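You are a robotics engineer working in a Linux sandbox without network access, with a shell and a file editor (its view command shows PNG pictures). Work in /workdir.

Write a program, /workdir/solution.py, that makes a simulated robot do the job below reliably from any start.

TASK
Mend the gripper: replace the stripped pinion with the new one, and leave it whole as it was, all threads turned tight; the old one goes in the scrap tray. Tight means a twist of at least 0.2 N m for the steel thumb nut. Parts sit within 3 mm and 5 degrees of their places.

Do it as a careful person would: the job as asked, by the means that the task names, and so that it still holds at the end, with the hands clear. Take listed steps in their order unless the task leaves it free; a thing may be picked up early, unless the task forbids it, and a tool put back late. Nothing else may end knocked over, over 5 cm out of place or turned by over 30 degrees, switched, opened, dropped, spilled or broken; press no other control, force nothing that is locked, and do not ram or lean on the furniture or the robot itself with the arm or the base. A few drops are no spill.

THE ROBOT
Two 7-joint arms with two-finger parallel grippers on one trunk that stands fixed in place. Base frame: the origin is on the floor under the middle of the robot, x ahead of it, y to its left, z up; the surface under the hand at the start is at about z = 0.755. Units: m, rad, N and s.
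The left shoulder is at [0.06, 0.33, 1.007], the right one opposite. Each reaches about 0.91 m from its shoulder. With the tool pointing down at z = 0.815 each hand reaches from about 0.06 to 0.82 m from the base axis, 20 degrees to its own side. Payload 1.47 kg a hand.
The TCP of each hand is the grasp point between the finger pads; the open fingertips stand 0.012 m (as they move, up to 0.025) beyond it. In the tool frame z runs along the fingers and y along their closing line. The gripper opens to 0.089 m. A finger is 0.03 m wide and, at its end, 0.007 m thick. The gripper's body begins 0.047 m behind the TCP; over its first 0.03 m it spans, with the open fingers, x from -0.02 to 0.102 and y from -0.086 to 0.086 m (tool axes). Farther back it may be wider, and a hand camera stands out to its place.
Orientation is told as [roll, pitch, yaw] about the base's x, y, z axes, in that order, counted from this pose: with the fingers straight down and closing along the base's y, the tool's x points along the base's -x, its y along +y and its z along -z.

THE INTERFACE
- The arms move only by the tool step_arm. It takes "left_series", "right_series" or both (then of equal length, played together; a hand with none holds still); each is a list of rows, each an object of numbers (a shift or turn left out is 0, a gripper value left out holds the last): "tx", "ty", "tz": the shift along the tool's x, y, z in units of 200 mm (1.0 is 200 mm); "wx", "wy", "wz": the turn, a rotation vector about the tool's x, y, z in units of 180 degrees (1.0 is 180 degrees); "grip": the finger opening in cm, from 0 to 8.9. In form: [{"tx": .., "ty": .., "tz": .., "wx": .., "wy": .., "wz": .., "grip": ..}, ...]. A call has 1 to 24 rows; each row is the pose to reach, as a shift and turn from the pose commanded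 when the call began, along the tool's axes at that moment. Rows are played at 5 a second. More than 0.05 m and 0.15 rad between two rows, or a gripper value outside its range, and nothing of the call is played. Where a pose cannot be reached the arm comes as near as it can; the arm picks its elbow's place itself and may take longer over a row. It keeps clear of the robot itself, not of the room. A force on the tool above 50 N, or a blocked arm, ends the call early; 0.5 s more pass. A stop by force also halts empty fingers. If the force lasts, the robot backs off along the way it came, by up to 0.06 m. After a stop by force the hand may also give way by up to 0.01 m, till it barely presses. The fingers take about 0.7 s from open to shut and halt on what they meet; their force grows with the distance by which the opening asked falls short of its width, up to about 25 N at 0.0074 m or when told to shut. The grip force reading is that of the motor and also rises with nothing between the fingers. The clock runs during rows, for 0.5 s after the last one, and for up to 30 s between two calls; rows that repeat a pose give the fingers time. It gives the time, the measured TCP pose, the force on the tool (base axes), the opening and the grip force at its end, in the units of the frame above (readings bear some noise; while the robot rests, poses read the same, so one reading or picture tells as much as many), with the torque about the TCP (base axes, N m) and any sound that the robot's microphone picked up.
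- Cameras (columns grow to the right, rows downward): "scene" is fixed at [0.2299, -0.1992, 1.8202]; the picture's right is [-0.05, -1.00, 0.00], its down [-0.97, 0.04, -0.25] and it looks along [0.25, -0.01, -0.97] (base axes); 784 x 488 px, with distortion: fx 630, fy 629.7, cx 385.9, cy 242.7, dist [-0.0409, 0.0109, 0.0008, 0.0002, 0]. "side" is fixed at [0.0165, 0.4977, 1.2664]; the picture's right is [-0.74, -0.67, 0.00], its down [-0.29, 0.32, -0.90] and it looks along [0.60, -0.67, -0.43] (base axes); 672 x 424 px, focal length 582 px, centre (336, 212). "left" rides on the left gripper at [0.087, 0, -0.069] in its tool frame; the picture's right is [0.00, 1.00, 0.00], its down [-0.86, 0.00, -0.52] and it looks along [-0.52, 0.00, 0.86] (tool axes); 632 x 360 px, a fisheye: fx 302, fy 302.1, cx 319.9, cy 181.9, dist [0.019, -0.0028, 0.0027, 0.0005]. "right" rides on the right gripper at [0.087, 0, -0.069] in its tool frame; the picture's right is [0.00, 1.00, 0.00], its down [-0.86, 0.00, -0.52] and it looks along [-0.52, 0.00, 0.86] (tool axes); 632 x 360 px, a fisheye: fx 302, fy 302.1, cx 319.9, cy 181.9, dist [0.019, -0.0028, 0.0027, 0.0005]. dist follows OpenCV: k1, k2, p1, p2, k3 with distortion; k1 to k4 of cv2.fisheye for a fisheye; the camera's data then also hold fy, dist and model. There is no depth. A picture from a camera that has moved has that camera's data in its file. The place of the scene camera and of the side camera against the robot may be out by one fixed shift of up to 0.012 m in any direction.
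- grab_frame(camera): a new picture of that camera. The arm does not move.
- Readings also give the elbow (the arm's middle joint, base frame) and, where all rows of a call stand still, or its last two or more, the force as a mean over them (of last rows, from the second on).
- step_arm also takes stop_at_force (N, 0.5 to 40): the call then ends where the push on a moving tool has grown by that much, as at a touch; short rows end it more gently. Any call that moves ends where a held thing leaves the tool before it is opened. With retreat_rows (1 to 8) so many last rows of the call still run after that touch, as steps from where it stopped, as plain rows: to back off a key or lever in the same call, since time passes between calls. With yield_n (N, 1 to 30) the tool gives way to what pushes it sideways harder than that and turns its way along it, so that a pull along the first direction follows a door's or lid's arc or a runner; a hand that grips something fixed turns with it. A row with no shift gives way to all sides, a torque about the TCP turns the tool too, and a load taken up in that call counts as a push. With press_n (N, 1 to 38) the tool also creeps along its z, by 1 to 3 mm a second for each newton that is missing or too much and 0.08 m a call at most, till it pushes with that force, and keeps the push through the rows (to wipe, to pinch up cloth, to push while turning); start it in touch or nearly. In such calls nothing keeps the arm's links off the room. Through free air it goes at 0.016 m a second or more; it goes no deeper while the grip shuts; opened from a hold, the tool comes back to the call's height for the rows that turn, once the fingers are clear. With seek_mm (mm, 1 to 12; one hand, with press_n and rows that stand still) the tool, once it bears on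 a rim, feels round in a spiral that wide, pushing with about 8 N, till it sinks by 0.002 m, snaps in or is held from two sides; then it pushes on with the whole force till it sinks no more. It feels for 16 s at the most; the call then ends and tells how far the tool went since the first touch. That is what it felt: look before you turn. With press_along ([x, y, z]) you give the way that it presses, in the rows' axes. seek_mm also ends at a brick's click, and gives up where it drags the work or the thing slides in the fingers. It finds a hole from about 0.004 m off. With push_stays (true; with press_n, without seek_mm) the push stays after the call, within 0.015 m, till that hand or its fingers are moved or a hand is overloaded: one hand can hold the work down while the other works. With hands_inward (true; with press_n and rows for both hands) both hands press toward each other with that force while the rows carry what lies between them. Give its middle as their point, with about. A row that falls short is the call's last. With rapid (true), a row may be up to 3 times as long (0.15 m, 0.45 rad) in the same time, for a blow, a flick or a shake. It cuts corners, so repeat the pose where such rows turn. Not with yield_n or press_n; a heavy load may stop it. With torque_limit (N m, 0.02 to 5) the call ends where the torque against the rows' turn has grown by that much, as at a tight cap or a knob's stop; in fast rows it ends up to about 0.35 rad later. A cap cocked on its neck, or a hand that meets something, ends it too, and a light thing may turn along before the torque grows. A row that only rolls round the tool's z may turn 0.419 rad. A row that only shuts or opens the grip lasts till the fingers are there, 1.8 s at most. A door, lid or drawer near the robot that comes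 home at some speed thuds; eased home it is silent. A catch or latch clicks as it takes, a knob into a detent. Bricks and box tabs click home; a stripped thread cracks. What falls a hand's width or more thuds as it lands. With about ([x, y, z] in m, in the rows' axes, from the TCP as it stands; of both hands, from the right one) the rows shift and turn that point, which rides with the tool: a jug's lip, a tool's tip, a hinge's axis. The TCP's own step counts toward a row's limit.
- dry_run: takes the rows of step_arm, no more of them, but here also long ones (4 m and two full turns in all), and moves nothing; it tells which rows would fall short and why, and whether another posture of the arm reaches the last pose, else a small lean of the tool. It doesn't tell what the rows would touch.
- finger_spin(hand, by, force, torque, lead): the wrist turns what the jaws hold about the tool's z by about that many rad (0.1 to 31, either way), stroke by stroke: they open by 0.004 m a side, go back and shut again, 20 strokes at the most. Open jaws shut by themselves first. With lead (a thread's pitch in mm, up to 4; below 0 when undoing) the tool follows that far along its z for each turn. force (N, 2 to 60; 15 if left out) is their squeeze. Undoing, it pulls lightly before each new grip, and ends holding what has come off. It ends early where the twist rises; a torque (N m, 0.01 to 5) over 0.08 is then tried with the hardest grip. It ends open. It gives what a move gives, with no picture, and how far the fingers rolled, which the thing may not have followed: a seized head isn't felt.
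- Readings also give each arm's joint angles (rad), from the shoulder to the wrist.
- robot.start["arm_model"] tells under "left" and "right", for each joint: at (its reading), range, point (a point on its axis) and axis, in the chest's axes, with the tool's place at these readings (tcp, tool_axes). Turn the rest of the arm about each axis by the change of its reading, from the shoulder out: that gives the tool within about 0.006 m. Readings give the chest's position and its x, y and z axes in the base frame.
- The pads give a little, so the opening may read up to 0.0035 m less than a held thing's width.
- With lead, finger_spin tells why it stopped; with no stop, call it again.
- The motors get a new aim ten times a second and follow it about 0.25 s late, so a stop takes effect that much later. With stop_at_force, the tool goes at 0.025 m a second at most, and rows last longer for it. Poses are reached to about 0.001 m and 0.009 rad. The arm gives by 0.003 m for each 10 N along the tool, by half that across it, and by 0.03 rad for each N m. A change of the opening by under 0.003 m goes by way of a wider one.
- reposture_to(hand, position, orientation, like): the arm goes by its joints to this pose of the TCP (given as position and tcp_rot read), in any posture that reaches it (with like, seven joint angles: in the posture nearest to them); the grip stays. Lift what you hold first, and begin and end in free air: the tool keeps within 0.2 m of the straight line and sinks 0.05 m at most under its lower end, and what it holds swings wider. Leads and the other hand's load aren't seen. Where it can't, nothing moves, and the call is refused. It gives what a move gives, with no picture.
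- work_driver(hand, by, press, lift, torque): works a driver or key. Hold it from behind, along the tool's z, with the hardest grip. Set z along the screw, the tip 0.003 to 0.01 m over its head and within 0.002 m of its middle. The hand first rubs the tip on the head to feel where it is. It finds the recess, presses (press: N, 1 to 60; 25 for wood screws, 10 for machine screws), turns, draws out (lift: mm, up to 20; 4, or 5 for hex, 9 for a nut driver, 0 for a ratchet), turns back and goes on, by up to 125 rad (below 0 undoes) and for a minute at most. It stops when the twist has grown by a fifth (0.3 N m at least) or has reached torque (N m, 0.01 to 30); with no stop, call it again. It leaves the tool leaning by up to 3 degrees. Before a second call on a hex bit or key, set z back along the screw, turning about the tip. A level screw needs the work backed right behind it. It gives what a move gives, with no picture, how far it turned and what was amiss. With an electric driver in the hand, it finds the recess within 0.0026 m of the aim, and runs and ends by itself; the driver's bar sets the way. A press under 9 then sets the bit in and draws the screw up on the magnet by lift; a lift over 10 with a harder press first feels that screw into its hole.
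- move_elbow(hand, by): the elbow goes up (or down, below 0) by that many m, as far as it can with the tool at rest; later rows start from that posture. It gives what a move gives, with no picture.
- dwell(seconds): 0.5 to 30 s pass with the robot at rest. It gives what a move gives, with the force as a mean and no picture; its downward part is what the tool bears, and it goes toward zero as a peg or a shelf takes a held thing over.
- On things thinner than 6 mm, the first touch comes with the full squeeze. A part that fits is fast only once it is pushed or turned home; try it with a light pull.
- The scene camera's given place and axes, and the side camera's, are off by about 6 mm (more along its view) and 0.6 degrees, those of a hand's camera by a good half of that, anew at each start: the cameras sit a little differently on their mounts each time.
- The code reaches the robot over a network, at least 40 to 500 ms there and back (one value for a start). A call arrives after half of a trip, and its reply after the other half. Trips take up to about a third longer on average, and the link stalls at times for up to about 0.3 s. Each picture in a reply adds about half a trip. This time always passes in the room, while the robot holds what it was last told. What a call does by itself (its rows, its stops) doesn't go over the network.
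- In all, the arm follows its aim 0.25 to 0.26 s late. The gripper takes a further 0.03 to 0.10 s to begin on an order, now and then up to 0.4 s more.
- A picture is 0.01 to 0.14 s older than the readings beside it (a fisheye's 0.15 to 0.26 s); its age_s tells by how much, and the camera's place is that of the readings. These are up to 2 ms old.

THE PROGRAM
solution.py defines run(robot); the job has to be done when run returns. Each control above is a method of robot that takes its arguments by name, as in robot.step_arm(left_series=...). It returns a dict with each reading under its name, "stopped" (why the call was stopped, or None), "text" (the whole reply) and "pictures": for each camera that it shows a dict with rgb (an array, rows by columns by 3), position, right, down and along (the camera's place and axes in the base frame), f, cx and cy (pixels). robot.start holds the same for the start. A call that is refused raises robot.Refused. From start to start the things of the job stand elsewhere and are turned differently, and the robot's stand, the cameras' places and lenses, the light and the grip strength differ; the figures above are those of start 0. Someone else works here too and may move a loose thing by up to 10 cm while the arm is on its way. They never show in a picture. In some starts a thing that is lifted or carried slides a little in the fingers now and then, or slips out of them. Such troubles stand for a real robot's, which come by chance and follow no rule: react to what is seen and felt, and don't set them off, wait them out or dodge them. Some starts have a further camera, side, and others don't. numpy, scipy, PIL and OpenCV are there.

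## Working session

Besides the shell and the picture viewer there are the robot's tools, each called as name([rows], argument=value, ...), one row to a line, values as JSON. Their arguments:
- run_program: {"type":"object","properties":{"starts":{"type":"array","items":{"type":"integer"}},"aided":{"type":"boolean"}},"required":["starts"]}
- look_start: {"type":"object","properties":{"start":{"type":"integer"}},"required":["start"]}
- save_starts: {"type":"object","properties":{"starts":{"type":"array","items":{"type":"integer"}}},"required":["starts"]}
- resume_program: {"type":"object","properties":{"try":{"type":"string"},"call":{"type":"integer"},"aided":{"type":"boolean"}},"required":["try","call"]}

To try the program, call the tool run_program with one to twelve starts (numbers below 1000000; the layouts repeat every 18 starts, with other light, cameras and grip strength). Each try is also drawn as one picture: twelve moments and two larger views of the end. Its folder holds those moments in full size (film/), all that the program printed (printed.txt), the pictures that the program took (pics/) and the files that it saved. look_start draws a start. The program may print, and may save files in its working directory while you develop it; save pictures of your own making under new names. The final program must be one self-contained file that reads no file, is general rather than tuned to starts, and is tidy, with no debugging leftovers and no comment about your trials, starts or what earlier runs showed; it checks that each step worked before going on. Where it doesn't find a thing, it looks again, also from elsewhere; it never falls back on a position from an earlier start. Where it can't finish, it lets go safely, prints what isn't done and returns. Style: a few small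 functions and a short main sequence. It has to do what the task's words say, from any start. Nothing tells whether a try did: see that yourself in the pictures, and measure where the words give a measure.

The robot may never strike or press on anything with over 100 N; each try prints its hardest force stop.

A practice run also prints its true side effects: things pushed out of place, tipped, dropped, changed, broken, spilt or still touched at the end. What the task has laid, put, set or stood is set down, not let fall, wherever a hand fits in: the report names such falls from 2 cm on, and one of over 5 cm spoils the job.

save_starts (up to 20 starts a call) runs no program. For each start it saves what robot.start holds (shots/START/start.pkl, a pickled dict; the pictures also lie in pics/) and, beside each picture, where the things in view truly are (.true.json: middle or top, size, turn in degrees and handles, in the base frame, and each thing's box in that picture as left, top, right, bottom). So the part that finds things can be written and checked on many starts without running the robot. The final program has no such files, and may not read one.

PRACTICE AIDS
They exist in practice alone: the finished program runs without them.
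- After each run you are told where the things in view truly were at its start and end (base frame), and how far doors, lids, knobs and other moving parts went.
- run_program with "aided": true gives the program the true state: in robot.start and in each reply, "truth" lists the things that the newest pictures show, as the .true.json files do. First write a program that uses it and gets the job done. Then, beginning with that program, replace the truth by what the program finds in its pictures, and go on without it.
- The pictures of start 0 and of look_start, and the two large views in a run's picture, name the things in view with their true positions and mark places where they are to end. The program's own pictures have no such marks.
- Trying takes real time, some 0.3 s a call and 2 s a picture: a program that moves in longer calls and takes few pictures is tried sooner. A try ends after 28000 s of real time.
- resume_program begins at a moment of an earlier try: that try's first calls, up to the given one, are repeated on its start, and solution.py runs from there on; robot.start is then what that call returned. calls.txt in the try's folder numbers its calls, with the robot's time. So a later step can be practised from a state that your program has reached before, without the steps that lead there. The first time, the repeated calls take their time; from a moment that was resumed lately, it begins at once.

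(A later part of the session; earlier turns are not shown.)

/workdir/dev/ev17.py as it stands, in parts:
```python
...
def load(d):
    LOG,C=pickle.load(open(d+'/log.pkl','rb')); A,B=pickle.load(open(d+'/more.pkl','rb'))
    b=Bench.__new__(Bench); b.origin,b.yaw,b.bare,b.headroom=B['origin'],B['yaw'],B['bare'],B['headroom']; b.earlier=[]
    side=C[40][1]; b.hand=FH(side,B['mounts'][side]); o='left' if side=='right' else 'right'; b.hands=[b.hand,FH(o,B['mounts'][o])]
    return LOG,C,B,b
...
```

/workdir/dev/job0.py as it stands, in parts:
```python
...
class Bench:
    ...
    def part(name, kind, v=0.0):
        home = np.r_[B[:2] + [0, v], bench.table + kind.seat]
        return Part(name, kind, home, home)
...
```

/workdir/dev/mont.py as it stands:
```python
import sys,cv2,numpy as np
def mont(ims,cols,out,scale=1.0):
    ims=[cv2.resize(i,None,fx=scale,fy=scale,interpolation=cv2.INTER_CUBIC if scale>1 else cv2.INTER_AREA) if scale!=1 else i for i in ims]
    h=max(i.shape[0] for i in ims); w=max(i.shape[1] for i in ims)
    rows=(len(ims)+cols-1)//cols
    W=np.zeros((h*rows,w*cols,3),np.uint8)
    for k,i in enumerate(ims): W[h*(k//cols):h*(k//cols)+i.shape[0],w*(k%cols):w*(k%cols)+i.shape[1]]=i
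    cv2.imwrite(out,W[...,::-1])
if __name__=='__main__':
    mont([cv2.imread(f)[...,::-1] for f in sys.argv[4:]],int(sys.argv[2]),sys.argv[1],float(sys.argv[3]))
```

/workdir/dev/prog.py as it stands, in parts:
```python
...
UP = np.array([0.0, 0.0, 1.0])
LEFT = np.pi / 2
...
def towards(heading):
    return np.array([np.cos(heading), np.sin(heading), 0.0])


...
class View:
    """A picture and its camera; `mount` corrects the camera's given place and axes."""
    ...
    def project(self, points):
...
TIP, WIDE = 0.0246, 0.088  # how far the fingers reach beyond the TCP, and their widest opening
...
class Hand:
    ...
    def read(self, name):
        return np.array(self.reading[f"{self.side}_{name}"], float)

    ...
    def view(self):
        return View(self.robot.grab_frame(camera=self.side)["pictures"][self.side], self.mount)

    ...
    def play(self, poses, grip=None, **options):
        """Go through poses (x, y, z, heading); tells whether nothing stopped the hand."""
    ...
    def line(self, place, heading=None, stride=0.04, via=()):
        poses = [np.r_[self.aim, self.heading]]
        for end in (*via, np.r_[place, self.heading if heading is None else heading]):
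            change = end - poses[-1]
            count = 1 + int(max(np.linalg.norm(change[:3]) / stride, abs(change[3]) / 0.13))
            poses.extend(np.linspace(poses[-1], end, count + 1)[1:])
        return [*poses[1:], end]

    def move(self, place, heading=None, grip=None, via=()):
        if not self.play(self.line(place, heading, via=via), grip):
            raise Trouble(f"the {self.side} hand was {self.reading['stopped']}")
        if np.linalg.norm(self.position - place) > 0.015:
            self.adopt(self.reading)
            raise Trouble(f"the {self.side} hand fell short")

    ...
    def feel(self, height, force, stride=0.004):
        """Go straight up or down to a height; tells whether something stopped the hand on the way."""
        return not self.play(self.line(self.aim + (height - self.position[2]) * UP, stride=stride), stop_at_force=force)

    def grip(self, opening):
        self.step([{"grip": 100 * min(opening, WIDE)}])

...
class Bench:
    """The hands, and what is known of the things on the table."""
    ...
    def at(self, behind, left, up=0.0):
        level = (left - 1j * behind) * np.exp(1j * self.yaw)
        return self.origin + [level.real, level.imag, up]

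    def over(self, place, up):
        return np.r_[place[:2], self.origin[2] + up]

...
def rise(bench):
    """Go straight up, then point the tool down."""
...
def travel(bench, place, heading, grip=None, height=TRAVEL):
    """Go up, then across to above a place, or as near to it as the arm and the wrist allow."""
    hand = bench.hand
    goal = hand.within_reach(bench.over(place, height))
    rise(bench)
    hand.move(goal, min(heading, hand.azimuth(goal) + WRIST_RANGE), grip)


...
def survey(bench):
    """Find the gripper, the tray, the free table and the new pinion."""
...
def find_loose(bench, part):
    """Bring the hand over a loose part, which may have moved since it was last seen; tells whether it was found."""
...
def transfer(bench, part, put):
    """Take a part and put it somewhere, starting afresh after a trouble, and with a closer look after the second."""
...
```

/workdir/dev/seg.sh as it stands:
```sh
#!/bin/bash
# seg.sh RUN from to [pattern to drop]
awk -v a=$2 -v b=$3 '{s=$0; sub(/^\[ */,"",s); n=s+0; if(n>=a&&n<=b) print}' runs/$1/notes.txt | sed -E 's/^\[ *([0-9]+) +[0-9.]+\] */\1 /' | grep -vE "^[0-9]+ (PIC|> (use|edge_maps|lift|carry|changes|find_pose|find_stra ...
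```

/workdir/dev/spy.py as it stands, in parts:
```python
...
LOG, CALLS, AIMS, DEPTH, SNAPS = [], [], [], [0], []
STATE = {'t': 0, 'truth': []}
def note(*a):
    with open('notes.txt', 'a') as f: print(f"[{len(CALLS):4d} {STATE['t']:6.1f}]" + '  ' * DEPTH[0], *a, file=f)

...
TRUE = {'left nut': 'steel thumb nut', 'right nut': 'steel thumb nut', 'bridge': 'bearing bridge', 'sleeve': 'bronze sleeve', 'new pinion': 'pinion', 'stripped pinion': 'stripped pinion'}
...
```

```bash
cd /workdir && W=200 dev/seg.sh 034_start117 214 400 "find_edges|find_height|> (take|approach|recover|reach_for|find_seated)" | head -70; W=200 dev/seg.sh 034_start111 254 400 "find_edges|find_height|> (take|approach|recover|reach_for|find_seated)" | head -40
```

```text
214 TROUBLE carry the right hand was stopped in row 7 (right hand): the held thing left the tool; the commanded pose is now the measured one
214 TROUBLE fit the right hand was stopped in row 7 (right hand): the held thing left the tool; the commanded pose is now the measured one
214 > let_go new pinion(hand [0.4711, -0.1072, 0.755] 22)
220 < find_seated False new pinion(lost [0.4711, -0.1072, 0.755] 90)  cpu 1.2
237 < changes <[0.5144, -0.11, 0.755] yaw 0.0 s 0.60> <[0.5224, -0.058, 0.755] yaw 0.0 s 0.42>  
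244 < find_pose <[0.5134, -0.1025, 0.7696] tilt 120 yaw 271 s 0.47> TRUE  cpu 18.0
251 < find_pose <[0.5249, -0.051, 0.8296] tilt 120 yaw 180 s 0.31> TRUE  cpu 49.0
251 < find_stray <[0.5134, -0.1025, 0.7696] tilt 120 yaw 271 s 0.29>  cpu 67.8
251 > move_stray new pinion(astray [0.5134, -0.1025, 0.755] 90) <[0.5134, -0.1025, 0.7696] tilt 120 yaw 271 s 0.29>
251 = plan_grasp [0.5098, -0.1103, 0.7905] -1.8165 -0.1745 0.0535  
263 = free_spot [0.3984, -0.244, 0.755]  
263 > set_down new pinion(hand [0.5134, -0.1025, 0.755] 90) [0.3984, -0.244, 0.755] 1.5708 1.1868
269 STOP [0.3981, -0.2442, 0.7876] stopped in row 12 (right hand): the force on the tool changed by as much as was asked; the commanded pose now 
274 < set_down None new pinion(astray [0.3984, -0.244, 0.755] 90)  
280 < find_pose <[0.4064, -0.243, 0.767] tilt 0 yaw -6 s 0.80> TRUE  cpu 3.8
280 < find_stray <[0.4064, -0.243, 0.767] tilt 0 yaw -6 s 0.80>  cpu 3.8
282 = look <[0.4065, -0.2426, 0.755] yaw 21.9 s 1.04>  
282 = accept True new pinion(astray [0.4065, -0.2426, 0.755] 22)  
285 = look <[0.4066, -0.2429, 0.755] yaw 22.0 s 1.20>  
285 = accept True new pinion(table [0.4066, -0.2429, 0.755] 22)  
285 < approach_loose 1.5708  cpu 73.4
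294 < take None offset [-0.001, 0.0007, 0.0384] turn -68.0 cpu 74.7
294 > fit new pinion(hand [0.4066, -0.2429, 0.755] 22)
298 > press_home right new pinion(hand [0.4066, -0.2429, 0.755] 22) 0.8540
298 STOP [0.5703, -0.0193, 0.8732] stopped in row 10 (right hand): the force on the tool changed by as much as was asked; the commanded pose now 
300 < press_home None short -1.2 
304 < find_seated True new pinion(seat [0.5704, -0.02, 0.815] 2)  cpu 1.5
304 < fit None offset [-0.001, 0.0007, 0.0384] turn -68.0 cpu 1.6
304 > transfer sleeve(table [0.4104, -0.156, 0.755] 90) fit
304 > find_loose sleeve(table [0.4104, -0.156, 0.755] 90)
306 = look <[0.4097, -0.1568, 0.755] yaw 0.0 s 1.25>  
306 = accept True sleeve(table [0.4097, -0.1568, 0.755] 0)  
306 < find_loose True  
309 = look <[0.4099, -0.1571, 0.755] yaw 0.0 s 1.78>  
309 = accept True sleeve(table [0.4099, -0.1571, 0.755] 0)  
309 < approach_loose 1.5708  
321 < take None offset [-0.0002, 0.0007, 0.027] turn -90.0 
321 > fit sleeve(hand [0.4099, -0.1571, 0.755] 0)
327 > press_home right sleeve(hand [0.4099, -0.1571, 0.755] 0) 0.8669
327 STOP [0.5696, -0.0204, 0.8669] stopped in row 9 (right hand): the force on the tool changed by as much as was asked; the commanded pose now l
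328 < press_home None short -0.0 
332 < find_seated True sleeve(seat [0.5704, -0.02, 0.839] 0)  
332 < fit None offset [-0.0002, 0.0007, 0.027] turn -90.0 
332 > transfer bridge(table [0.4104, 0.056, 0.755] 90) fit
332 > find_loose bridge(table [0.4104, 0.056, 0.755] 90)
334 = look <[0.4097, 0.0544, 0.755] yaw 90.3 s 1.35>  
334 = accept True bridge(table [0.4097, 0.0544, 0.755] 90)  
334 < find_loose True  
337 = look <[0.4104, 0.0536, 0.755] yaw 90.2 s 1.53>  
337 = accept True bridge(table [0.4104, 0.0536, 0.755] 90)  
337 < approach_loose 1.5764  cpu 1.7
345 < take None offset [0.001, 0.0005, 0.0268] turn -0.1 cpu 1.8
345 > fit bridge(hand [0.4104, 0.0536, 0.755] 90)
349 > press_home right bridge(hand [0.4104, 0.0536, 0.755] 90) 0.8798
349 STOP [0.5704, -0.0213, 0.8801] stopped in row 9 (right hand): the force on the tool changed by as much as was asked; the commanded pose now l
350 < press_home None short 0.3 
354 < find_seated True bridge(seat [0.5704, -0.02, 0.853] 91)  cpu 4.7
354 < fit None offset [0.001, 0.0005, 0.0268] turn -0.1 cpu 5.0
354 > transfer right nut(table [0.4664, -0.232, 0.755] 90) fit
354 > find_loose right nut(table [0.4664, -0.232, 0.755] 90)
356 = look <[0.4659, -0.2338, 0.755] yaw 0.0 s 1.32>  
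356 = accept True right nut(table [0.4659, -0.2338, 0.755] 0)  
356 < find_loose True  
359 = look <[0.4663, -0.2347, 0.755] yaw 0.0 s 1.59>  
359 = accept True right nut(table [0.4663, -0.2347, 0.755] 0)  
359 < approach_loose 1.5708  
367 > let_go right nut(table [0.4663, -0.2347, 0.755] 0)
370 > find_loose right nut(table [0.4663, -0.2347, 0.755] 0)
372 = look <[0.4088, -0.2106, 0.755] yaw 0.0 s 1.27>  
372 = accept True right nut(table [0.4088, -0.2106, 0.755] 0)  
254 TROUBLE carry the left hand was stopped in row 11 (left hand): the held thing left the tool; the commanded pose is now the measured one
254 TROUBLE fit the left hand was stopped in row 11 (left hand): the held thing left the tool; the commanded pose is now the measured one
254 > let_go new pinion(hand [0.4769, -0.0617, 0.7551] 81)
261 < find_seated False new pinion(lost [0.4769, -0.0617, 0.7551] 90)  cpu 1.6
277 < changes <[0.4782, -0.0502, 0.7551] yaw 0.0 s 0.85> <[0.4842, 0.0138, 0.7551] yaw 0.0 s 0.44>  cpu 1.0
284 < find_pose <[0.4772, -0.0617, 0.7671] tilt 0 yaw 6 s 0.68> TRUE  cpu 4.7
291 < find_pose <[0.4802, 0.0088, 0.7731] tilt 90 yaw 180 s 0.36> TRUE  cpu 39.8
291 < find_stray <[0.4772, -0.0617, 0.7671] tilt 0 yaw 6 s 0.58>  cpu 45.5
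293 = look <[0.4771, -0.0619, 0.7551] yaw 7.3 s 1.03>  
293 = accept True new pinion(astray [0.4771, -0.0619, 0.7551] 7)  
297 = look <[0.4769, -0.0619, 0.7551] yaw 7.2 s 1.07>  
297 = accept True new pinion(table [0.4769, -0.0619, 0.7551] 7)  
297 < approach_loose -3.1416  cpu 46.0
304 < take None offset [-0.0003, 0.0002, 0.0374] turn 187.2 cpu 47.6
304 > fit new pinion(hand [0.4769, -0.0619, 0.7551] 7)
311 > press_home left new pinion(hand [0.4769, -0.0619, 0.7551] 7) 0.8529
311 STOP [0.5207, 0.0805, 0.8967] stopped in row 3 (left hand): the force on the tool changed by as much as was asked; the commanded pose now li
312 STOP [0.5199, 0.0804, 0.8524] stopped in row 2 (left hand): it sank and bears again, or is held from two sides; the commanded pose is now th
313 < press_home None short -0.5 
317 < find_seated True new pinion(seat [0.5202, 0.0798, 0.8151] 1)  cpu 1.8
317 < fit None offset [-0.0003, 0.0002, 0.0374] turn 187.2 cpu 2.0
317 > transfer sleeve(table [0.6082, 0.3358, 0.7551] 90) fit
320 > find_loose sleeve(table [0.6082, 0.3358, 0.7551] 90)
322 = look <[0.6084, 0.335, 0.7551] yaw 0.0 s 1.02>  
322 = accept True sleeve(table [0.6084, 0.335, 0.7551] 0)  
322 < find_loose True  
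325 = look <[0.6086, 0.3345, 0.7551] yaw 0.0 s 1.58>  
325 = accept True sleeve(table [0.6086, 0.3345, 0.7551] 0)  
325 < approach_loose 1.5708  
333 < take None offset [-0.0002, 0.0001, 0.0279] turn -90.0 
333 > fit sleeve(hand [0.6086, 0.3345, 0.7551] 0)
339 > press_home left sleeve(hand [0.6086, 0.3345, 0.7551] 0) 0.8671
339 STOP [0.5207, 0.0799, 0.8875] stopped in row 4 (left hand): the force on the tool changed by as much as was asked; the commanded pose now li
340 STOP [0.52, 0.0802, 0.8669] stopped in row 2 (left hand): it sank and bears again, or is held from two sides; the commanded pose is now th
341 < press_home None short -0.2 
345 < find_seated True sleeve(seat [0.5202, 0.0798, 0.8391] 0)  
345 < fit None offset [-0.0002, 0.0001, 0.0279] turn -90.0 
345 > transfer bridge(table [0.6602, 0.1718, 0.7551] 90) fit
345 > find_loose bridge(table [0.6602, 0.1718, 0.7551] 90)
347 = look <[0.6599, 0.1719, 0.7551] yaw 90.3 s 1.46>  
```

```bash
cd /workdir && cat > dev/falls.py <<'E'
import re,glob,pickle,sys,numpy as np
for d in sorted(sum((glob.glob(f'runs/{r}*') for r in sys.argv[1:]),[])):
    try: L=open(d+'/notes.txt').read().split('\n'); LOG,C=pickle.load(open(d+'/log.pkl','rb')); B=pickle.load(open(d+'/more.pkl','rb'))[1]
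    except Exception as e: continue
    for i,l in enumerate(L):
        if 'RESULT' in l:
            n=int(l[1:5]); k=max(j for j in range(n) if C[j][0]=='dwell' and C[j-1][0]!='dwell')
            p=C[k][4]-B['origin']; q=C[k-2][4]-B['origin']
            out=next((m for m in L[i:] if 'OUTCOME' in m),'CRASH')
            out=re.sub(r'.*OUTCOME ','',out); out=re.sub(r'(left|right|new|stripped) |nut |pinion |bridge |sleeve ','',out)
            print(d[5:],n,'from',np.round(q,2)[:2].tolist(),'rel',np.round(p,2).tolist(),l.split('RESULT')[1],'|',out[:30])
E
python dev/falls.py 031 033
```

```text
031_start0 73 from [-0.0, 0.05] rel [-0.07, -0.2, 0.06]  left nut [-0.012, -0.185, 0.007] (27.0, 180) | OK attempts 1 calls 67 tilt 0
031_start0 147 from [-0.06, -0.13] rel [-0.06, -0.13, 0.08]  left nut [-0.115, -0.127, 0.013] (-86.0, 90) | OK attempts 1 calls 64 tilt 0
031_start0 269 from [-0.0, -0.05] rel [-0.06, -0.1, 0.13]  right nut [-0.057, -0.098, 0.007] (164.0, 0) | OK attempts 1 calls 63 tilt 0
031_start0 339 from [-0.1, -0.14] rel [-0.09, -0.13, 0.08]  right nut [-0.15, -0.136, 0.007] (139.0, 180) | OK attempts 1 calls 62 tilt 0
031_start0 423 from [-0.0, 0.0] rel [-0.02, 0.0, 0.16]  bridge [-0.001, -0.0, 0.102] (-90.0, 0) | OK attempts 1 calls 9 tilt 0
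031_start0 439 from [0.0, 0.0] rel [-0.19, 0.03, 0.06]  bridge [-0.187, 0.032, 0.004] (-91.0, 0) | OK attempts 1 calls 52 tilt 0
031_start0 532 from [0.0, -0.0] rel [-0.09, -0.0, 0.1]  sleeve [-0.104, -0.001, 0.006] (-93.0, 180) | FAILED 67
031_start0 621 from [-0.0, 0.0] rel [-0.15, 0.0, 0.1]  stripped pinion [-0.147, 0.003, 0.012] (-90.0, 0) | OK attempts 1 calls 47 tilt 0
031_start0 696 from [-0.16, -0.09] rel [0.0, -0.0, 0.15]  new pinion [-0.013, -0.032, 0.08] (138.0, 47) | FAILED 129
031_start10 88 from [-0.0, 0.05] rel [0.02, 0.26, 0.06]  left nut [0.017, 0.245, 0.007] (121.0, 0) | OK attempts 1 calls 36 tilt 0
031_start10 131 from [0.02, 0.24] rel [0.01, 0.16, 0.06]  left nut [0.021, 0.176, 0.018] (163.0, 85) | FAILED 191
031_start10 390 from [-0.0, -0.05] rel [0.02, 0.12, 0.12]  right nut [0.015, 0.13, 0.021] (54.0, 90) | FAILED 203
031_start10 613 from [-0.0, 0.0] rel [0.02, 0.22, 0.06]  bridge [0.026, 0.207, 0.025] (-84.0, 20) | FAILED 194
031_start10 842 from [0.0, 0.0] rel [0.0, 0.0, 0.16]  sleeve None None | FAILED 145
031_start10 1007 from [-0.0, 0.0] rel [0.01, 0.12, 0.12]  stripped pinion [0.036, 0.118, 0.014] (151.0, 119) | FAILED 193
031_start10 1225 from [-0.17, -0.27] rel [-0.08, -0.12, 0.1]  new pinion [-0.096, -0.128, 0.012] (-154.0, 0) | OK attempts 1 calls 37 tilt 0
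031_start10 1269 from [-0.09, -0.13] rel [-0.08, -0.1, 0.12]  new pinion [-0.082, -0.111, 0.012] (-157.0, 0) | OK attempts 1 calls 36 tilt 0
031_start11 77 from [-0.0, 0.05] rel [0.02, 0.07, 0.16]  left nut [0.045, 0.182, 0.007] (-62.0, 180) | OK attempts 1 calls 62 tilt 0
031_start11 146 from [-0.17, -0.15] rel [-0.0, 0.05, 0.16]  left nut [-0.526, 0.937, -0.748] (143.0, 180) | FAILED 82
031_start11 280 from [0.0, -0.05] rel [-0.09, -0.08, 0.1]  right nut [-0.074, -0.071, 0.007] (52.0, 0) | FAILED 71
031_start11 378 from [-0.0, -0.0] rel [-0.16, 0.08, 0.09]  bridge [-0.162, 0.08, 0.004] (-98.0, 0) | OK attempts 1 calls 52 tilt 0
031_start11 437 from [-0.16, 0.08] rel [0.0, -0.0, 0.15]  bridge [-0.024, 0.014, 0.074] (-88.0, 0) | FAILED 77
031_start11 549 from [-0.0, -0.0] rel [-0.04, -0.03, 0.14]  sleeve [-0.019, -0.02, 0.085] (-87.0, 0) | OK attempts 1 calls 59 tilt 0
031_start11 615 from [-0.13, 0.09] rel [-0.03, 0.02, 0.14]  sleeve None None | FAILED 117
031_start11 788 from [-0.09, -0.14] rel [-0.07, -0.1, 0.11]  new pinion [-0.153, -0.145, 0.018] (106.0, 90) | FAILED 29
031_start12 76 from [-0.0, 0.05] rel [-0.07, -0.09, 0.11]  left nut [-0.026, -0.15, 0.007] (-16.0, 180) | OK attempts 1 calls 118 tilt 0
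031_start12 201 from [-0.18, -0.1] rel [-0.03, 0.02, 0.16]  left nut [-0.069, -0.038, 0.007] (-54.0, 0) | FAILED 132
031_start12 393 from [0.0, -0.05] rel [-0.06, -0.11, 0.12]  right nut [-0.069, -0.038, 0.007] (-54.0, 0) | OK attempts 1 calls 67 tilt 0
031_start12 467 from [-0.09, -0.13] rel [-0.09, -0.13, 0.07]  right nut [-0.069, -0.038, 0.007] (-54.0, 0) | OK attempts 1 calls 42 tilt 0
031_start12 530 from [0.0, -0.0] rel [0.0, 0.0, 0.15]  bridge [-0.0, 0.0, 0.102] (-90.0, 0) | OK attempts 1 calls 11 tilt 0
031_start12 548 from [0.0, -0.0] rel [-0.14, 0.07, 0.09]  bridge [-0.171, 0.066, 0.004] (-77.0, 180) | OK attempts 1 calls 55 tilt 18
031_start12 646 from [0.0, 0.0] rel [-0.13, -0.1, 0.06]  sleeve [-0.128, -0.096, 0.006] (-93.0, 0) | OK attempts 1 calls 44 tilt 0
031_start12 697 from [-0.13, -0.1] rel [0.0, 0.0, 0.15]  sleeve [-0.152, -0.087, 0.006] (69.0, 0) | OK attempts 1 calls 46 tilt 0
031_start12 768 from [0.0, -0.0] rel [-0.07, -0.08, 0.12]  stripped pinion [-0.12, -0.404, 0.012] (-7.0, 0) | OK attempts 1 calls 43 tilt 0
031_start12 840 from [-0.07, -0.28] rel [-0.02, -0.08, 0.17]  new pinion [-0.035, -0.098, 0.018] (-2.0, 90) | OK attempts 1 calls 88 tilt 0
031_start12 935 from [-0.14, -0.2] rel [-0.04, -0.06, 0.16]  new pinion [-0.116, -0.08, 0.012] (-121.0, 0) | OK attempts 1 calls 63 tilt 0
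031_start13 75 from [0.0, 0.05] rel [-0.13, 0.1, 0.06]  left nut [-0.13, 0.095, 0.007] (155.0, 0) | OK attempts 1 calls 39 tilt 0
031_start13 121 from [-0.13, 0.09] rel [-0.07, 0.07, 0.14]  left nut [-0.002, 0.121, 0.007] (161.0, 0) | OK attempts 1 calls 41 tilt 1
031_start13 219 from [0.0, -0.05] rel [-0.07, -0.19, 0.07]  right nut [-0.008, -0.211, 0.007] (-44.0, 180) | OK attempts 1 calls 63 tilt 0
031_start13 289 from [-0.06, -0.21] rel [-0.05, -0.2, 0.07]  right nut [-0.002, -0.218, 0.007] (154.0, 180) | OK attempts 1 calls 63 tilt 0
031_start13 373 from [-0.0, 0.0] rel [-0.0, -0.0, 0.16]  bridge [0.0, -0.0, 0.102] (-90.0, 0) | OK attempts 1 calls 11 tilt 1
031_start13 391 from [-0.0, 0.0] rel [-0.06, 0.01, 0.16]  bridge [-0.23, 0.005, 0.004] (-72.0, 180) | OK attempts 1 calls 54 tilt 18
031_start13 484 from [-0.0, 0.0] rel [-0.07, -0.16, 0.06]  sleeve [-0.066, -0.141, 0.008] (-98.0, 90) | OK attempts 1 calls 84 tilt 0
031_start13 575 from [-0.11, -0.24] rel [-0.05, -0.11, 0.14]  sleeve [-0.052, -0.109, 0.006] (176.0, 0) | OK attempts 1 calls 39 tilt 0
031_start13 640 from [-0.0, -0.0] rel [-0.04, -0.03, 0.17]  stripped pinion [-0.12, -0.003, 0.025] (120.0, 58) | OK attempts 1 calls 57 tilt 58
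031_start13 723 from [-0.11, -0.15] rel [-0.02, -0.03, 0.17]  new pinion [-0.106, -0.145, 0.012] (176.0, 0) | FAILED 206
031_start15 88 from [0.0, 0.05] rel [0.03, 0.09, 0.15]  left nut [0.624, 0.355, -0.002] (177.0, 90) | FAILED 119
031_start15 274 from [0.0, -0.05] rel [0.03, 0.03, 0.15]  right nut [0.624, 0.355, -0.002] (177.0, 90) | OK attempts 1 calls 36 tilt 90
031_start15 317 from [0.11, 0.07] rel [0.1, 0.06, 0.12]  right nut [0.624, 0.355, -0.002] (177.0, 90) | FAILED 127
031_start15 467 from [0.0, -0.0] rel [0.01, 0.01, 0.15]  bridge [0.0, -0.0, 0.102] (-90.0, 0) | OK attempts 1 calls 9 tilt 0
031_start15 483 from [0.0, -0.0] rel [0.01, 0.01, 0.15]  bridge [0.0, -0.0, 0.102] (-90.0, 0) | OK attempts 1 calls 11 tilt 0
031_start15 532 from [-0.0, 0.0] rel [0.05, 0.16, 0.06]  sleeve [0.019, 0.099, 0.006] (-133.0, 180) | OK attempts 2 calls 50 tilt 18
031_start15 589 from [0.06, 0.18] rel [0.03, 0.1, 0.14]  sleeve [0.032, 0.105, 0.006] (-122.0, 180) | OK attempts 1 calls 37 tilt 18
031_start15 646 from [-0.0, 0.0] rel [0.0, 0.0, 0.17]  stripped pinion [0.225, 0.234, 0.012] (81.0, 0) | OK attempts 1 calls 36 tilt 0
031_start15 708 from [-0.1, -0.17] rel [-0.08, -0.13, 0.09]  new pinion [-0.097, -0.144, 0.012] (-119.0, 0) | OK attempts 1 calls 39 tilt 0
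031_start15 754 from [-0.1, -0.14] rel [-0.02, -0.04, 0.17]  new pinion [-0.46, -0.205, -0.603] (128.0, 0) | FAILED 31
031_start3 89 from [-0.0, 0.05] rel [0.02, 0.07, 0.16]  left nut [0.452, -0.166, -0.742] (178.0, 90) | FAILED 56
031_start3 213 from [-0.0, -0.05] rel [0.0, -0.05, 0.15]  right nut [-0.0, -0.052, 0.12] (24.0, 0) | OK attempts 1 calls 23 tilt 0
031_start3 243 from [0.0, -0.05] rel [0.03, 0.02, 0.15]  right nut None None | FAILED 119
031_start3 383 from [-0.0, 0.0] rel [0.07, 0.08, 0.12]  bridge [0.069, 0.115, 0.01] (-90.0, 5) | OK attempts 1 calls 77 tilt 0
031_start3 467 from [0.12, 0.15] rel [0.12, 0.14, 0.08]  bridge [0.121, 0.147, 0.004] (91.0, 0) | OK attempts 1 calls 56 tilt 0
031_start5 82 from [0.0, 0.05] rel [0.04, 0.1, 0.16]  left nut [0.11, 0.162, 0.007] (72.0, 0) | OK attempts 1 calls 39 tilt 1
031_start5 128 from [0.11, 0.16] rel [0.06, 0.11, 0.1]  left nut [-0.014, 0.108, 0.007] (79.0, 0) | OK attempts 1 calls 40 tilt 0
031_start5 232 from [0.0, -0.05] rel [0.12, 0.02, 0.1]  right nut [0.17, 0.048, 0.007] (22.0, 0) | OK attempts 1 calls 40 tilt 0
031_start5 279 from [0.17, 0.05] rel [0.17, 0.05, 0.06]  right nut [0.168, 0.047, 0.007] (21.0, 0) | OK attempts 1 calls 41 tilt 1
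031_start5 343 from [0.0, -0.0] rel [0.06, 0.07, 0.14]  bridge [0.138, 0.039, 0.004] (-107.0, 0) | FAILED 209
031_start5 594 from [0.0, 0.0] rel [0.0, 0.0, 0.15]  sleeve [0.0, 0.0, 0.09] (-86.0, 0) | OK attempts 1 calls 19 tilt 1
031_start5 620 from [-0.0, 0.0] rel [0.05, 0.04, 0.15]  sleeve [0.051, 0.04, 0.016] (-91.0, 90) | FAILED 77
031_start5 720 from [-0.0, -0.0] rel [-0.0, -0.0, 0.17]  stripped pinion [-0.153, -0.019, 0.012] (-59.0, 0) | OK attempts 1 calls 70 tilt 0
033_start1 73 from [-0.0, 0.05] rel [-0.03, -0.01, 0.16]  left nut [-0.458, -0.105, -0.702] (-47.0, 0) | FAILED 19
033_start1 158 from [0.0, -0.05] rel [-0.09, -0.14, 0.07]  right nut [0.035, -0.134, 0.007] (148.0, 0) | OK attempts 1 calls 71 tilt 0
033_start1 236 from [-0.04, -0.13] rel [-0.04, -0.13, 0.08]  right nut [-0.044, -0.13, 0.007] (-124.0, 0) | OK attempts 1 calls 39 tilt 1
033_start1 299 from [-0.0, 0.0] rel [-0.06, -0.15, 0.1]  bridge [-0.053, -0.11, 0.004] (-56.0, 0) | OK attempts 1 calls 110 tilt 0
033_start1 416 from [-0.16, -0.08] rel [-0.11, -0.06, 0.09]  bridge [-0.147, -0.059, 0.004] (-63.0, 180) | OK attempts 1 calls 83 tilt 18
033_start1 540 from [-0.0, 0.0] rel [-0.08, -0.18, 0.06]  sleeve [-0.075, -0.168, 0.006] (-95.0, 0) | OK attempts 2 calls 92 tilt 0
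033_start1 639 from [-0.06, -0.19] rel [-0.04, -0.11, 0.13]  sleeve [-0.036, -0.112, 0.006] (-90.0, 0) | OK attempts 2 calls 114 tilt 0
033_start1 774 from [0.0, -0.0] rel [-0.15, -0.0, 0.1]  stripped pinion [-0.131, 0.002, 0.012] (-74.0, 0) | OK attempts 1 calls 65 tilt 0
033_start1 867 from [-0.01, -0.25] rel [0.0, 0.0, 0.17]  new pinion [-0.0, 0.001, 0.093] (-118.0, 0) | OK attempts 1 calls 14 tilt 0
033_start1 888 from [-0.0, 0.0] rel [-0.05, 0.04, 0.17]  new pinion [-0.091, 0.007, 0.012] (163.0, 180) | FAILED 53
033_start14 73 from [0.0, 0.05] rel [0.11, 0.08, 0.08]  left nut [0.1, 0.081, 0.007] (165.0, 0) | OK attempts 2 calls 107 tilt 1
033_start14 187 from [0.14, 0.1] rel [-0.0, 0.05, 0.16]  left nut [0.125, 0.067, 0.007] (92.0, 0) | OK attempts 1 calls 40 tilt 0
033_start14 285 from [0.0, -0.05] rel [-0.11, -0.12, 0.07]  right nut [-0.155, -0.131, 0.007] (29.0, 180) | OK attempts 1 calls 93 tilt 1
033_start14 385 from [-0.1, -0.32] rel [-0.04, -0.17, 0.08]  right nut [-0.137, -0.26, 0.007] (-50.0, 180) | OK attempts 2 calls 136 tilt 0
033_start14 543 from [0.0, 0.0] rel [-0.06, 0.08, 0.14]  bridge [-0.044, 0.167, 0.025] (114.0, 16) | OK attempts 3 calls 169 tilt 0
033_start14 719 from [0.13, 0.12] rel [0.04, 0.04, 0.16]  bridge [0.046, 0.047, 0.061] (87.0, 87) | FAILED 122
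033_start14 905 from [-0.0, 0.0] rel [-0.07, 0.18, 0.08]  sleeve [-0.062, 0.156, 0.006] (-85.0, 0) | OK attempts 1 calls 70 tilt 0
033_start14 982 from [-0.16, 0.28] rel [-0.13, 0.24, 0.06]  sleeve [-0.141, 0.247, 0.006] (13.0, 0) | OK attempts 1 calls 38 tilt 0
033_start14 1045 from [-0.0, -0.0] rel [-0.0, 0.03, 0.17]  stripped pinion [-0.005, 0.027, 0.078] (-118.0, 90) | CRASH
033_start16 88 from [0.0, 0.05] rel [0.06, 0.12, 0.1]  left nut [-0.006, 0.109, 0.007] (151.0, 180) | OK attempts 1 calls 93 tilt 0
033_start16 188 from [0.11, 0.19] rel [0.11, 0.19, 0.06]  left nut [0.11, 0.189, 0.007] (56.0, 0) | OK attempts 1 calls 40 tilt 1
033_start16 302 from [0.0, -0.05] rel [-0.09, -0.12, 0.09]  right nut [-0.076, -0.111, 0.007] (47.0, 0) | OK attempts 1 calls 67 tilt 1
033_start16 376 from [-0.09, -0.15] rel [-0.04, -0.1, 0.15]  right nut [-0.008, -0.874, -0.742] (-92.0, 90) | FAILED 32
033_start16 443 from [-0.0, 0.0] rel [0.08, 0.27, 0.06]  bridge [0.068, 0.239, 0.012] (-90.0, 7) | OK attempts 1 calls 82 tilt 0
033_start16 532 from [0.08, 0.3] rel [0.08, 0.3, 0.06]  bridge [0.084, 0.298, 0.004] (90.0, 0) | OK attempts 1 calls 53 tilt 0
033_start16 628 from [-0.0, -0.0] rel [0.01, 0.03, 0.16]  sleeve [-0.0, 0.0, 0.09] (-86.0, 0) | OK attempts 1 calls 11 tilt 0
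033_start16 646 from [-0.0, 0.0] rel [0.02, 0.06, 0.15]  sleeve [-0.001, 0.034, 0.068] (84.0, 90) | FAILED 41
033_start17 74 from [0.0, 0.05] rel [-0.02, -0.04, 0.16]  left nut [-0.012, -0.025, 0.114] (42.0, 0) | OK attempts 1 calls 80 tilt 1
033_start17 161 from [-0.05, -0.21] rel [-0.04, -0.18, 0.08]  left nut [-0.028, -0.204, 0.013] (110.0, 90) | CRASH
033_start2 76 from [0.0, 0.05] rel [0.0, 0.05, 0.16]  left nut [-0.0, 0.052, 0.12] (106.0, 0) | OK attempts 1 calls 26 tilt 0
033_start2 109 from [0.0, 0.05] rel [-0.04, -0.02, 0.16]  left nut [-0.078, -0.003, 0.013] (40.0, 90) | CRASH
033_start23 80 from [-0.0, 0.05] rel [0.06, 0.12, 0.1]  left nut [0.05, 0.104, 0.007] (84.0, 0) | OK attempts 2 calls 80 tilt 0
033_start23 167 from [0.14, 0.12] rel [0.14, 0.11, 0.06]  left nut [0.139, 0.112, 0.007] (90.0, 0) | OK attempts 1 calls 37 tilt 1
033_start23 277 from [-0.0, -0.05] rel [0.04, -0.02, 0.16]  right nut [0.156, -0.033, 0.007] (-43.0, 0) | OK attempts 1 calls 65 tilt 0
033_start23 349 from [0.16, 0.07] rel [0.13, 0.05, 0.08]  right nut [0.197, 0.039, 0.007] (-28.0, 180) | OK attempts 1 calls 89 tilt 0
033_start23 463 from [0.0, -0.0] rel [0.1, 0.16, 0.06]  bridge [0.11, 0.159, 0.011] (-83.0, 28) | OK attempts 2 calls 101 tilt 0
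033_start23 571 from [0.16, 0.31] rel [0.16, 0.31, 0.06]  bridge [0.16, 0.314, 0.004] (92.0, 0) | OK attempts 1 calls 55 tilt 0
033_start23 668 from [0.0, -0.0] rel [0.14, 0.02, 0.1]  sleeve [0.106, 0.028, 0.006] (-77.0, 0) | FAILED 47
033_start23 749 from [0.0, 0.0] rel [0.08, 0.01, 0.14]  stripped pinion [0.146, 0.006, 0.012] (-89.0, 0) | OK attempts 1 calls 63 tilt 0
033_start28 92 from [0.0, 0.05] rel [0.0, 0.12, 0.14]  left nut [0.006, 0.109, 0.017] (108.0, 4) | OK attempts 1 calls 67 tilt 0
033_start28 166 from [0.02, 0.27] rel [0.01, 0.16, 0.08]  left nut [0.018, 0.178, 0.018] (-157.0, 65) | OK attempts 1 calls 82 tilt 0
033_start28 317 from [-0.0, -0.05] rel [-0.09, -0.08, 0.11]  right nut [-0.219, -0.052, 0.007] (128.0, 180) | OK attempts 1 calls 65 tilt 1
033_start28 389 from [-0.0, 0.39] rel [-0.0, 0.13, 0.1]  right nut [-0.006, 0.149, 0.015] (55.0, 4) | OK attempts 1 calls 63 tilt 1
033_start28 475 from [-0.0, 0.0] rel [0.01, 0.06, 0.16]  bridge [0.053, 0.069, 0.042] (-106.0, 61) | OK attempts 1 calls 80 tilt 0
033_start28 562 from [0.08, 0.32] rel [0.02, 0.09, 0.16]  bridge [0.021, 0.121, 0.029] (147.0, 165) | FAILED 129
033_start28 744 from [0.0, -0.0] rel [0.03, 0.12, 0.09]  sleeve [0.024, 0.12, 0.016] (-89.0, 4) | OK attempts 1 calls 70 tilt 0
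033_start28 821 from [0.06, 0.25] rel [0.03, 0.12, 0.09]  sleeve [0.034, 0.137, 0.015] (-171.0, 176) | FAILED 85
033_start28 944 from [-0.0, -0.0] rel [-0.02, 0.09, 0.16]  stripped pinion [-0.044, 0.158, 0.022] (19.0, 118) | FAILED 79
033_start28 1065 from [-0.17, -0.27] rel [-0.12, -0.19, 0.07]  new pinion [-0.138, -0.214, 0.012] (-160.0, 0) | OK attempts 1 calls 36 tilt 0
033_start28 1108 from [-0.14, -0.21] rel [-0.09, -0.13, 0.07]  new pinion [-0.111, -0.172, 0.012] (-167.0, 0) | OK attempts 1 calls 66 tilt 0
033_start4 73 from [-0.0, 0.05] rel [-0.11, 0.09, 0.08]  left nut [-0.481, -0.278, -0.748] (80.0, 0) | FAILED 19
033_start4 163 from [0.0, -0.05] rel [-0.03, -0.08, 0.16]  right nut [-0.102, -0.115, 0.007] (-96.0, 180) | OK attempts 1 calls 90 tilt 1
033_start4 260 from [-0.22, -0.04] rel [-0.19, -0.04, 0.06]  right nut [-0.226, -0.042, 0.013] (97.0, 90) | OK attempts 1 calls 68 tilt 1
033_start4 356 from [-0.0, -0.0] rel [-0.13, 0.06, 0.09]  bridge [-0.108, 0.062, 0.004] (-109.0, 0) | OK attempts 1 calls 105 tilt 0
033_start4 468 from [-0.16, -0.12] rel [-0.07, -0.05, 0.12]  bridge [-0.084, -0.076, 0.004] (-46.0, 0) | FAILED 62
033_start4 583 from [0.0, 0.0] rel [-0.11, 0.09, 0.08]  sleeve [-0.395, 0.072, -0.749] (-85.0, 0) | FAILED 19
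033_start4 648 from [-0.0, 0.0] rel [-0.02, 0.02, 0.17]  stripped pinion [-0.096, 0.009, 0.012] (62.0, 0) | FAILED 125
033_start4 817 from [-0.1, -0.23] rel [-0.04, -0.09, 0.15]  new pinion [-0.049, -0.112, 0.021] (80.0, 0) | FAILED 96
033_start6 77 from [0.0, 0.05] rel [-0.01, 0.06, 0.16]  left nut [0.0, 0.051, 0.12] (173.0, 0) | OK attempts 1 calls 19 tilt 0
033_start6 103 from [-0.0, 0.05] rel [-0.12, 0.08, 0.07]  left nut [-0.175, 0.094, 0.007] (4.0, 180) | OK attempts 1 calls 95 tilt 0
033_start6 252 from [0.0, -0.05] rel [-0.01, -0.06, 0.15]  right nut [0.013, -0.149, 0.013] (-10.0, 90) | CRASH
033_start7 75 from [-0.0, 0.05] rel [0.05, 0.11, 0.12]  left nut [2.257, -2.274, -0.742] (-69.0, 90) | FAILED 26
033_start7 170 from [-0.0, -0.05] rel [0.08, 0.15, 0.06]  right nut [0.058, 0.142, 0.007] (-172.0, 0) | OK attempts 1 calls 62 tilt 0
033_start7 239 from [0.08, 0.14] rel [0.09, 0.14, 0.06]  right nut [0.07, 0.138, 0.013] (-75.0, 90) | CRASH
033_start8 87 from [-0.0, 0.05] rel [0.03, 0.09, 0.15]  left nut [0.298, 1.39, -0.748] (113.0, 0) | FAILED 25
033_start8 194 from [-0.0, -0.05] rel [-0.12, -0.09, 0.07]  right nut [-0.102, -0.087, 0.007] (47.0, 0) | OK attempts 1 calls 39 tilt 1
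033_start8 240 from [-0.1, -0.09] rel [-0.1, -0.09, 0.08]  right nut [-0.046, -0.152, 0.007] (49.0, 0) | OK attempts 1 calls 64 tilt 1
033_start8 326 from [-0.0, 0.0] rel [0.04, 0.12, 0.16]  bridge [0.06, 0.121, 0.015] (-71.0, 25) | FAILED 61
033_start8 446 from [0.0, -0.0] rel [0.0, 0.1, 0.13]  sleeve [0.02, 0.173, 0.006] (-178.0, 0) | FAILED 43
033_start8 527 from [-0.0, 0.0] rel [0.01, 0.2, 0.09]  stripped pinion [0.038, 0.175, 0.03] (-90.0, 97) | FAILED 58
033_start8 631 from [-0.09, -0.17] rel [-0.01, -0.03, 0.16]  new pinion [-0.34, -0.461, -0.743] (-72.0, 0) | FAILED 25
033_start9 76 from [-0.0, 0.05] rel [-0.05, -0.07, 0.16]  left nut [-0.059, -0.076, 0.013] (162.0, 90) | CRASH
```

```bash
cd /workdir && cat > dev/drag1.py <<'E'

# ---- dev only: can shut fingers draw a part along by its top? ----
def drag_test(bench, part, force, way, heading, off=0.0):
    hand = bench.hand
    find_loose(bench, part); part.where = 'table'
    p0 = part.place.copy(); at = p0 + off * towards(heading)
    travel(bench, at, heading, grip=0); hand.grip(0)
    hand.move(at + (part.kind.size[2] + TIP + 0.012) * UP)
    hand.feel(at[2] + TIP, force=2, stride=0.002)
    note('TOUCH', np.round(hand.position - at, 4))
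    hand.play(hand.line(hand.aim + 0.03 * towards(way), stride=0.003), press_n=force)
    note('END', np.round(hand.position - at, 4), hand.read('contact_force'))
    rise(bench); hand.grip(WIDE); hand.view()
    l = min((l for l in STATE['truth'] if l[0] == TRUE[part.name]), key=lambda l: np.linalg.norm(np.array(l[1:3]) - p0[:2]))
    note('RESULT', part.name, force, np.degrees(way), np.degrees(heading), off, 'moved', np.round(1000 * (np.array(l[1:3]) - p0[:2])), l[4:])
    part.place = bench.over(np.array(l[1:4]), 0); part.yaw = np.radians(l[4])

def experiment(robot):
    bench = Bench(robot)
    survey(bench)
    left, right, bridge, sleeve, old, new = bench.parts
    hand = bench.hand
    travel(bench, bench.at(-0.08, 0.02), -hand.sign * LEFT * -1, WIDE)
    drag_test(bench, new, 3, np.pi, LEFT); drag_test(bench, new, 6, 0, LEFT); drag_test(bench, new, 3, -LEFT, LEFT, 0.017)
    transfer(bench, left, lay_aside)
    drag_test(bench, left, 3, np.pi, LEFT); drag_test(bench, left, 6, 0, LEFT); drag_test(bench, left, 3, LEFT, LEFT, 0.018)
    transfer(bench, right, lay_aside); transfer(bench, bridge, lay_aside)
    drag_test(bench, bridge, 3, 0, LEFT); drag_test(bench, bridge, 6, LEFT, LEFT, 0.04)
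    transfer(bench, sleeve, lay_aside)
    drag_test(bench, sleeve, 3, np.pi, LEFT)
real_run = experiment
E
cat dev/prog.py dev/spy.py dev/drag1.py > solution.py; ls shots | head -50 | tr '\n' ' '; ls shots/*/pics/*side.png | head -30 | tr '\n' ' '
```

```text
0 1 10 11 12 13 14 15 16 17 18 19 2 20 21 22 23 24 25 26 27 28 29 3 30 31 32 33 34 35 4 41 5 59 6 7 8 9 shots/0/pics/000_side.png shots/1/pics/000_side.png shots/10/pics/000_side.png shots/11/pics/000_side.png shots/12/pics/000_side.png shots/13/pics/000_side.png shots/14/pics/000_side.png shots/15/pics/000_side.png shots/16/pics/000_side.png shots/17/pics/000_side.png shots/18/pics/000_side.png shots/19/pics/000_side.png shots/2/pics/000_side.png shots/20/pics/000_side.png shots/21/pics/000_side.png shots/22/pics/000_side.png shots/23/pics/000_side.png shots/24/pics/000_side.png shots/25/pics/000_side.png shots/26/pics/000_side.png shots/27/pics/000_side.png shots/28/pics/000_side.png shots/29/pics/000_side.png shots/3/pics/000_side.png shots/30/pics/000_side.png shots/31/pics/000_side.png shots/32/pics/000_side.png shots/33/pics/000_side.png shots/34/pics/000_side.png shots/35/pics/000_side.png 
```

run_program(starts=[6,13], aided=true)

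```text
start 6: the program ran to its end; ended at 521 s after 246 calls; force stops 0; side effects: none; picture: runs/035_start6/film.png
truly, at the start (base frame, m): pinion middle [0.419, -0.191, 0.767], turned 96.0 degrees; bronze sleeve middle [0.52, -0.02, 0.845], turned -90.0 degrees; bearing bridge middle [0.52, -0.02, 0.857], turned -90.0 degrees; steel thumb nut middle [0.52, 0.032, 0.869], turned -90.0 degrees; steel thumb nut middle [0.52, -0.072, 0.869], turned -90.0 degrees; stripped pinion middle [0.52, -0.02, 0.827], turned -90.0 degrees; scrap top [0.48, 0.19, 0.759], turned -90.0 degrees; scrap tray middle [0.48, 0.19, 0.769], turned -90.0 degrees; gripper leaflet middle [0.628, -0.323, 0.888], turned -95.0 degrees
truly, at the end (base frame, m): pinion middle [0.439, -0.201, 0.767], turned 95.0 degrees; bronze sleeve middle [0.344, 0.132, 0.761], turned -90.0 degrees; bearing bridge middle [0.366, 0.003, 0.759], turned -90.0 degrees; steel thumb nut middle [0.382, 0.081, 0.762], turned 170.0 degrees; steel thumb nut middle [0.393, -0.115, 0.762], turned 45.0 degrees; stripped pinion middle [0.52, -0.02, 0.827], turned -90.0 degrees; scrap top [0.48, 0.19, 0.759], turned -90.0 degrees; scrap tray middle [0.48, 0.19, 0.769], turned -90.0 degrees

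start 13: the program ran to its end; ended at 492 s after 249 calls; force stops 0; side effects: none; picture: runs/035_start13/film.png
truly, at the start (base frame, m): pinion middle [0.514, -0.265, 0.767], turned 176.0 degrees; bearing bridge middle [0.62, -0.12, 0.857], turned -90.0 degrees; steel thumb nut middle [0.62, -0.068, 0.869], turned -90.0 degrees; steel thumb nut middle [0.62, -0.172, 0.869], turned -90.0 degrees; stripped pinion middle [0.62, -0.12, 0.827], turned -90.0 degrees; scrap top [0.58, 0.09, 0.759], turned -90.0 degrees; scrap tray middle [0.58, 0.09, 0.769], turned -90.0 degrees
truly, at the end (base frame, m): pinion middle [0.529, -0.277, 0.767], turned 178.0 degrees; bronze sleeve middle [0.501, -0.393, 0.761], turned -89.0 degrees; bearing bridge middle [0.474, -0.168, 0.759], turned -89.0 degrees; steel thumb nut middle [0.494, -0.018, 0.762], turned 156.0 degrees; steel thumb nut middle [0.547, -0.341, 0.762], turned 165.0 degrees; stripped pinion middle [0.62, -0.12, 0.827], turned -90.0 degrees; scrap top [0.58, 0.09, 0.759], turned -90.0 degrees; gripper leaflet middle [0.782, -0.424, 0.888], turned -88.0 degrees
```

```bash
cd /workdir && cp dev/prog.py solution.py; grep -h "TOUCH\|END\|RESULT" runs/035_start6/notes.txt runs/035_start13/notes.txt | cut -c1-150
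cat > dev/jaw.py <<'E'
import sys,pickle,json,numpy as np,cv2
sys.path.insert(0,'/workdir/dev')
from mont import mont
from prog import View
ims=[]
for s in (3,5,7,15,16,17,9,12):
    S=pickle.load(open(f'shots/{s}/start.pkl','rb'))
    T=json.load(open(f'shots/{s}/pics/000_scene.true.json'))
    T=T if isinstance(T,list) else list(T.values())[0]
    c=next(np.array(o['centre']) for o in T if o['name']=='bearing bridge')
    if 'side' not in S['pictures']: continue
    v=View(S['pictures']['side']); p=v.project(c+[-.04,0,-.06]).astype(int)
    im=cv2.getRectSubPix(S['pictures']['side']['rgb'],(130,110),tuple(map(float,p)))
    ims.append(cv2.resize(im,None,fx=3,fy=3,interpolation=cv2.INTER_CUBIC))
mont(ims,4,'view/a.png',1)
E
python dev/jaw.py
```

```text
[  35  105.2] TOUCH [-0.0006 -0.0001  0.0485]
[  36  108.2] END [-0.0312 -0.      0.0447] [1.2 0.8 0.7]
[  39  111.7] RESULT new pinion 3 180.0 90.0 0.0 moved [-7.  0.] (96.0, 0)
[  45  122.0] TOUCH [-0.0007  0.0005  0.0484]
[  46  125.0] END [0.0289 0.0006 0.0482] [-2.2 -0.9  7.7]
[  49  128.5] RESULT new pinion 6 0.0 90.0 0.0 moved [23.  1.] (95.0, 0)
[  55  137.8] TOUCH [0.0004 0.0002 0.0482]
[  56  141.0] END [ 0.0001 -0.0307  0.0482] [-1.1  0.1  3.6]
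[  59  144.5] RESULT new pinion 3 -90.0 90.0 0.017 moved [  4. -14.] (95.0, 0)
[ 113  267.4] TOUCH [0.0008 0.0011 0.0382]
[ 114  270.7] END [-0.028   0.0012  0.0382] [1.1 0.  3.6]
[ 117  274.2] RESULT left nut 3 180.0 90.0 0.0 moved [-27.   0.] (176.0, 0)
[ 123  283.2] TOUCH [-0.0013 -0.0004  0.0383]
[ 124  286.3] END [0.0284 0.0002 0.0383] [-2.7 -0.6  5.2]
[ 127  289.7] RESULT left nut 6 0.0 90.0 0.0 moved [29. -1.] (176.0, 0)
[ 133  298.9] TOUCH [ 0.0012 -0.0008  0.0381]
[ 134  301.9] END [0.0007 0.0296 0.0293] [-0.4 -0.3 -0.5]
[ 137  305.4] RESULT left nut 3 90.0 90.0 0.018 moved [-0. -2.] (172.0, 0)
[ 202  449.9] TOUCH [ 0.0005 -0.0001  0.0331]
[ 203  453.1] END [ 0.0304 -0.0001  0.0333] [-0.4 -0.2  2.6]
[ 206  456.6] RESULT bridge 3 0.0 90.0 0.0 moved [29. -1.] (-91.0, 0)
[ 212  466.7] TOUCH [-0.0003  0.      0.0334]
[ 213  469.9] END [0.0009 0.03   0.0333] [-1.3 -3.2  8.2]
[ 216  473.6] RESULT bridge 6 90.0 90.0 0.04 moved [ 2. 29.] (-90.0, 0)
[ 242  513.5] TOUCH [-0.0011 -0.001   0.0373]
[ 243  516.8] END [-0.0314 -0.0013  0.0368] [ 0.   0.2 -0.3]
[ 246  520.4] RESULT sleeve 3 180.0 90.0 0.0 moved [-14.   1.] (-90.0, 0)
[  35   99.3] TOUCH [0.     0.0008 0.0485]
[  36  102.4] END [-0.0298  0.0006  0.0464] [0.2 0.  0.9]
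[  39  105.6] RESULT new pinion 3 180.0 90.0 0.0 moved [-12.   1.] (176.0, 0)
[  45  114.2] TOUCH [0.0003 0.0001 0.0485]
[  46  117.3] END [0.0308 0.0001 0.0483] [-1.4  0.1  7.7]
[  49  120.5] RESULT new pinion 6 0.0 90.0 0.0 moved [24.  0.] (177.0, 0)
[  55  129.3] TOUCH [-0.0001  0.      0.0484]
[  56  132.2] END [-0.0002 -0.0306  0.0484] [-0.3  1.3  2.7]
[  59  135.3] RESULT new pinion 3 -90.0 90.0 0.017 moved [  3. -13.] (178.0, 0)
[ 112  249.6] TOUCH [ 0.     -0.      0.0383]
[ 113  252.7] END [-0.0286  0.0006  0.0384] [1.2 0.2 2.3]
[ 116  255.9] RESULT left nut 3 180.0 90.0 0.0 moved [-29.   1.] (155.0, 0)
[ 122  264.5] TOUCH [-0.001   0.      0.0385]
[ 123  267.7] END [0.0297 0.0017 0.0383] [0.6 1.  4.8]
[ 126  271.0] RESULT left nut 6 0.0 90.0 0.0 moved [30.  1.] (155.0, 0)
[ 132  279.1] TOUCH [-0.0008 -0.0017  0.0384]
[ 133  282.2] END [-0.001   0.0284  0.0311] [-0.7 -1.3 -0.4]
[ 136  285.4] RESULT left nut 3 90.0 90.0 0.018 moved [0. 4.] (156.0, 0)
[ 206  427.5] TOUCH [-0.0005  0.0001  0.0333]
[ 207  430.6] END [ 0.0302 -0.0001  0.0334] [-0.2  0.3  3.5]
[ 210  433.7] RESULT bridge 3 0.0 90.0 0.0 moved [28. -1.] (-90.0, 0)
[ 216  443.2] TOUCH [-0.0008  0.0005  0.0333]
[ 217  446.3] END [0.0008 0.0299 0.0334] [ 0.3 -1.1  5.7]
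[ 220  449.5] RESULT bridge 6 90.0 90.0 0.04 moved [ 2. 28.] (-89.0, 0)
[ 245  484.9] TOUCH [0.0006 0.0007 0.0376]
[ 246  488.0] END [-0.0301 -0.      0.0372] [-0.8  0.   3. ]
[ 249  491.4] RESULT sleeve 3 180.0 90.0 0.0 moved [-15.  -1.] (-89.0, 0)Traceback (most recent call last):
  File "/workdir/dev/jaw.py", line 10, in <module>
    c=next(np.array(o['centre']) for o in T if o['name']=='bearing bridge')
                                          ^
TypeError: 'float' object is not iterable
```

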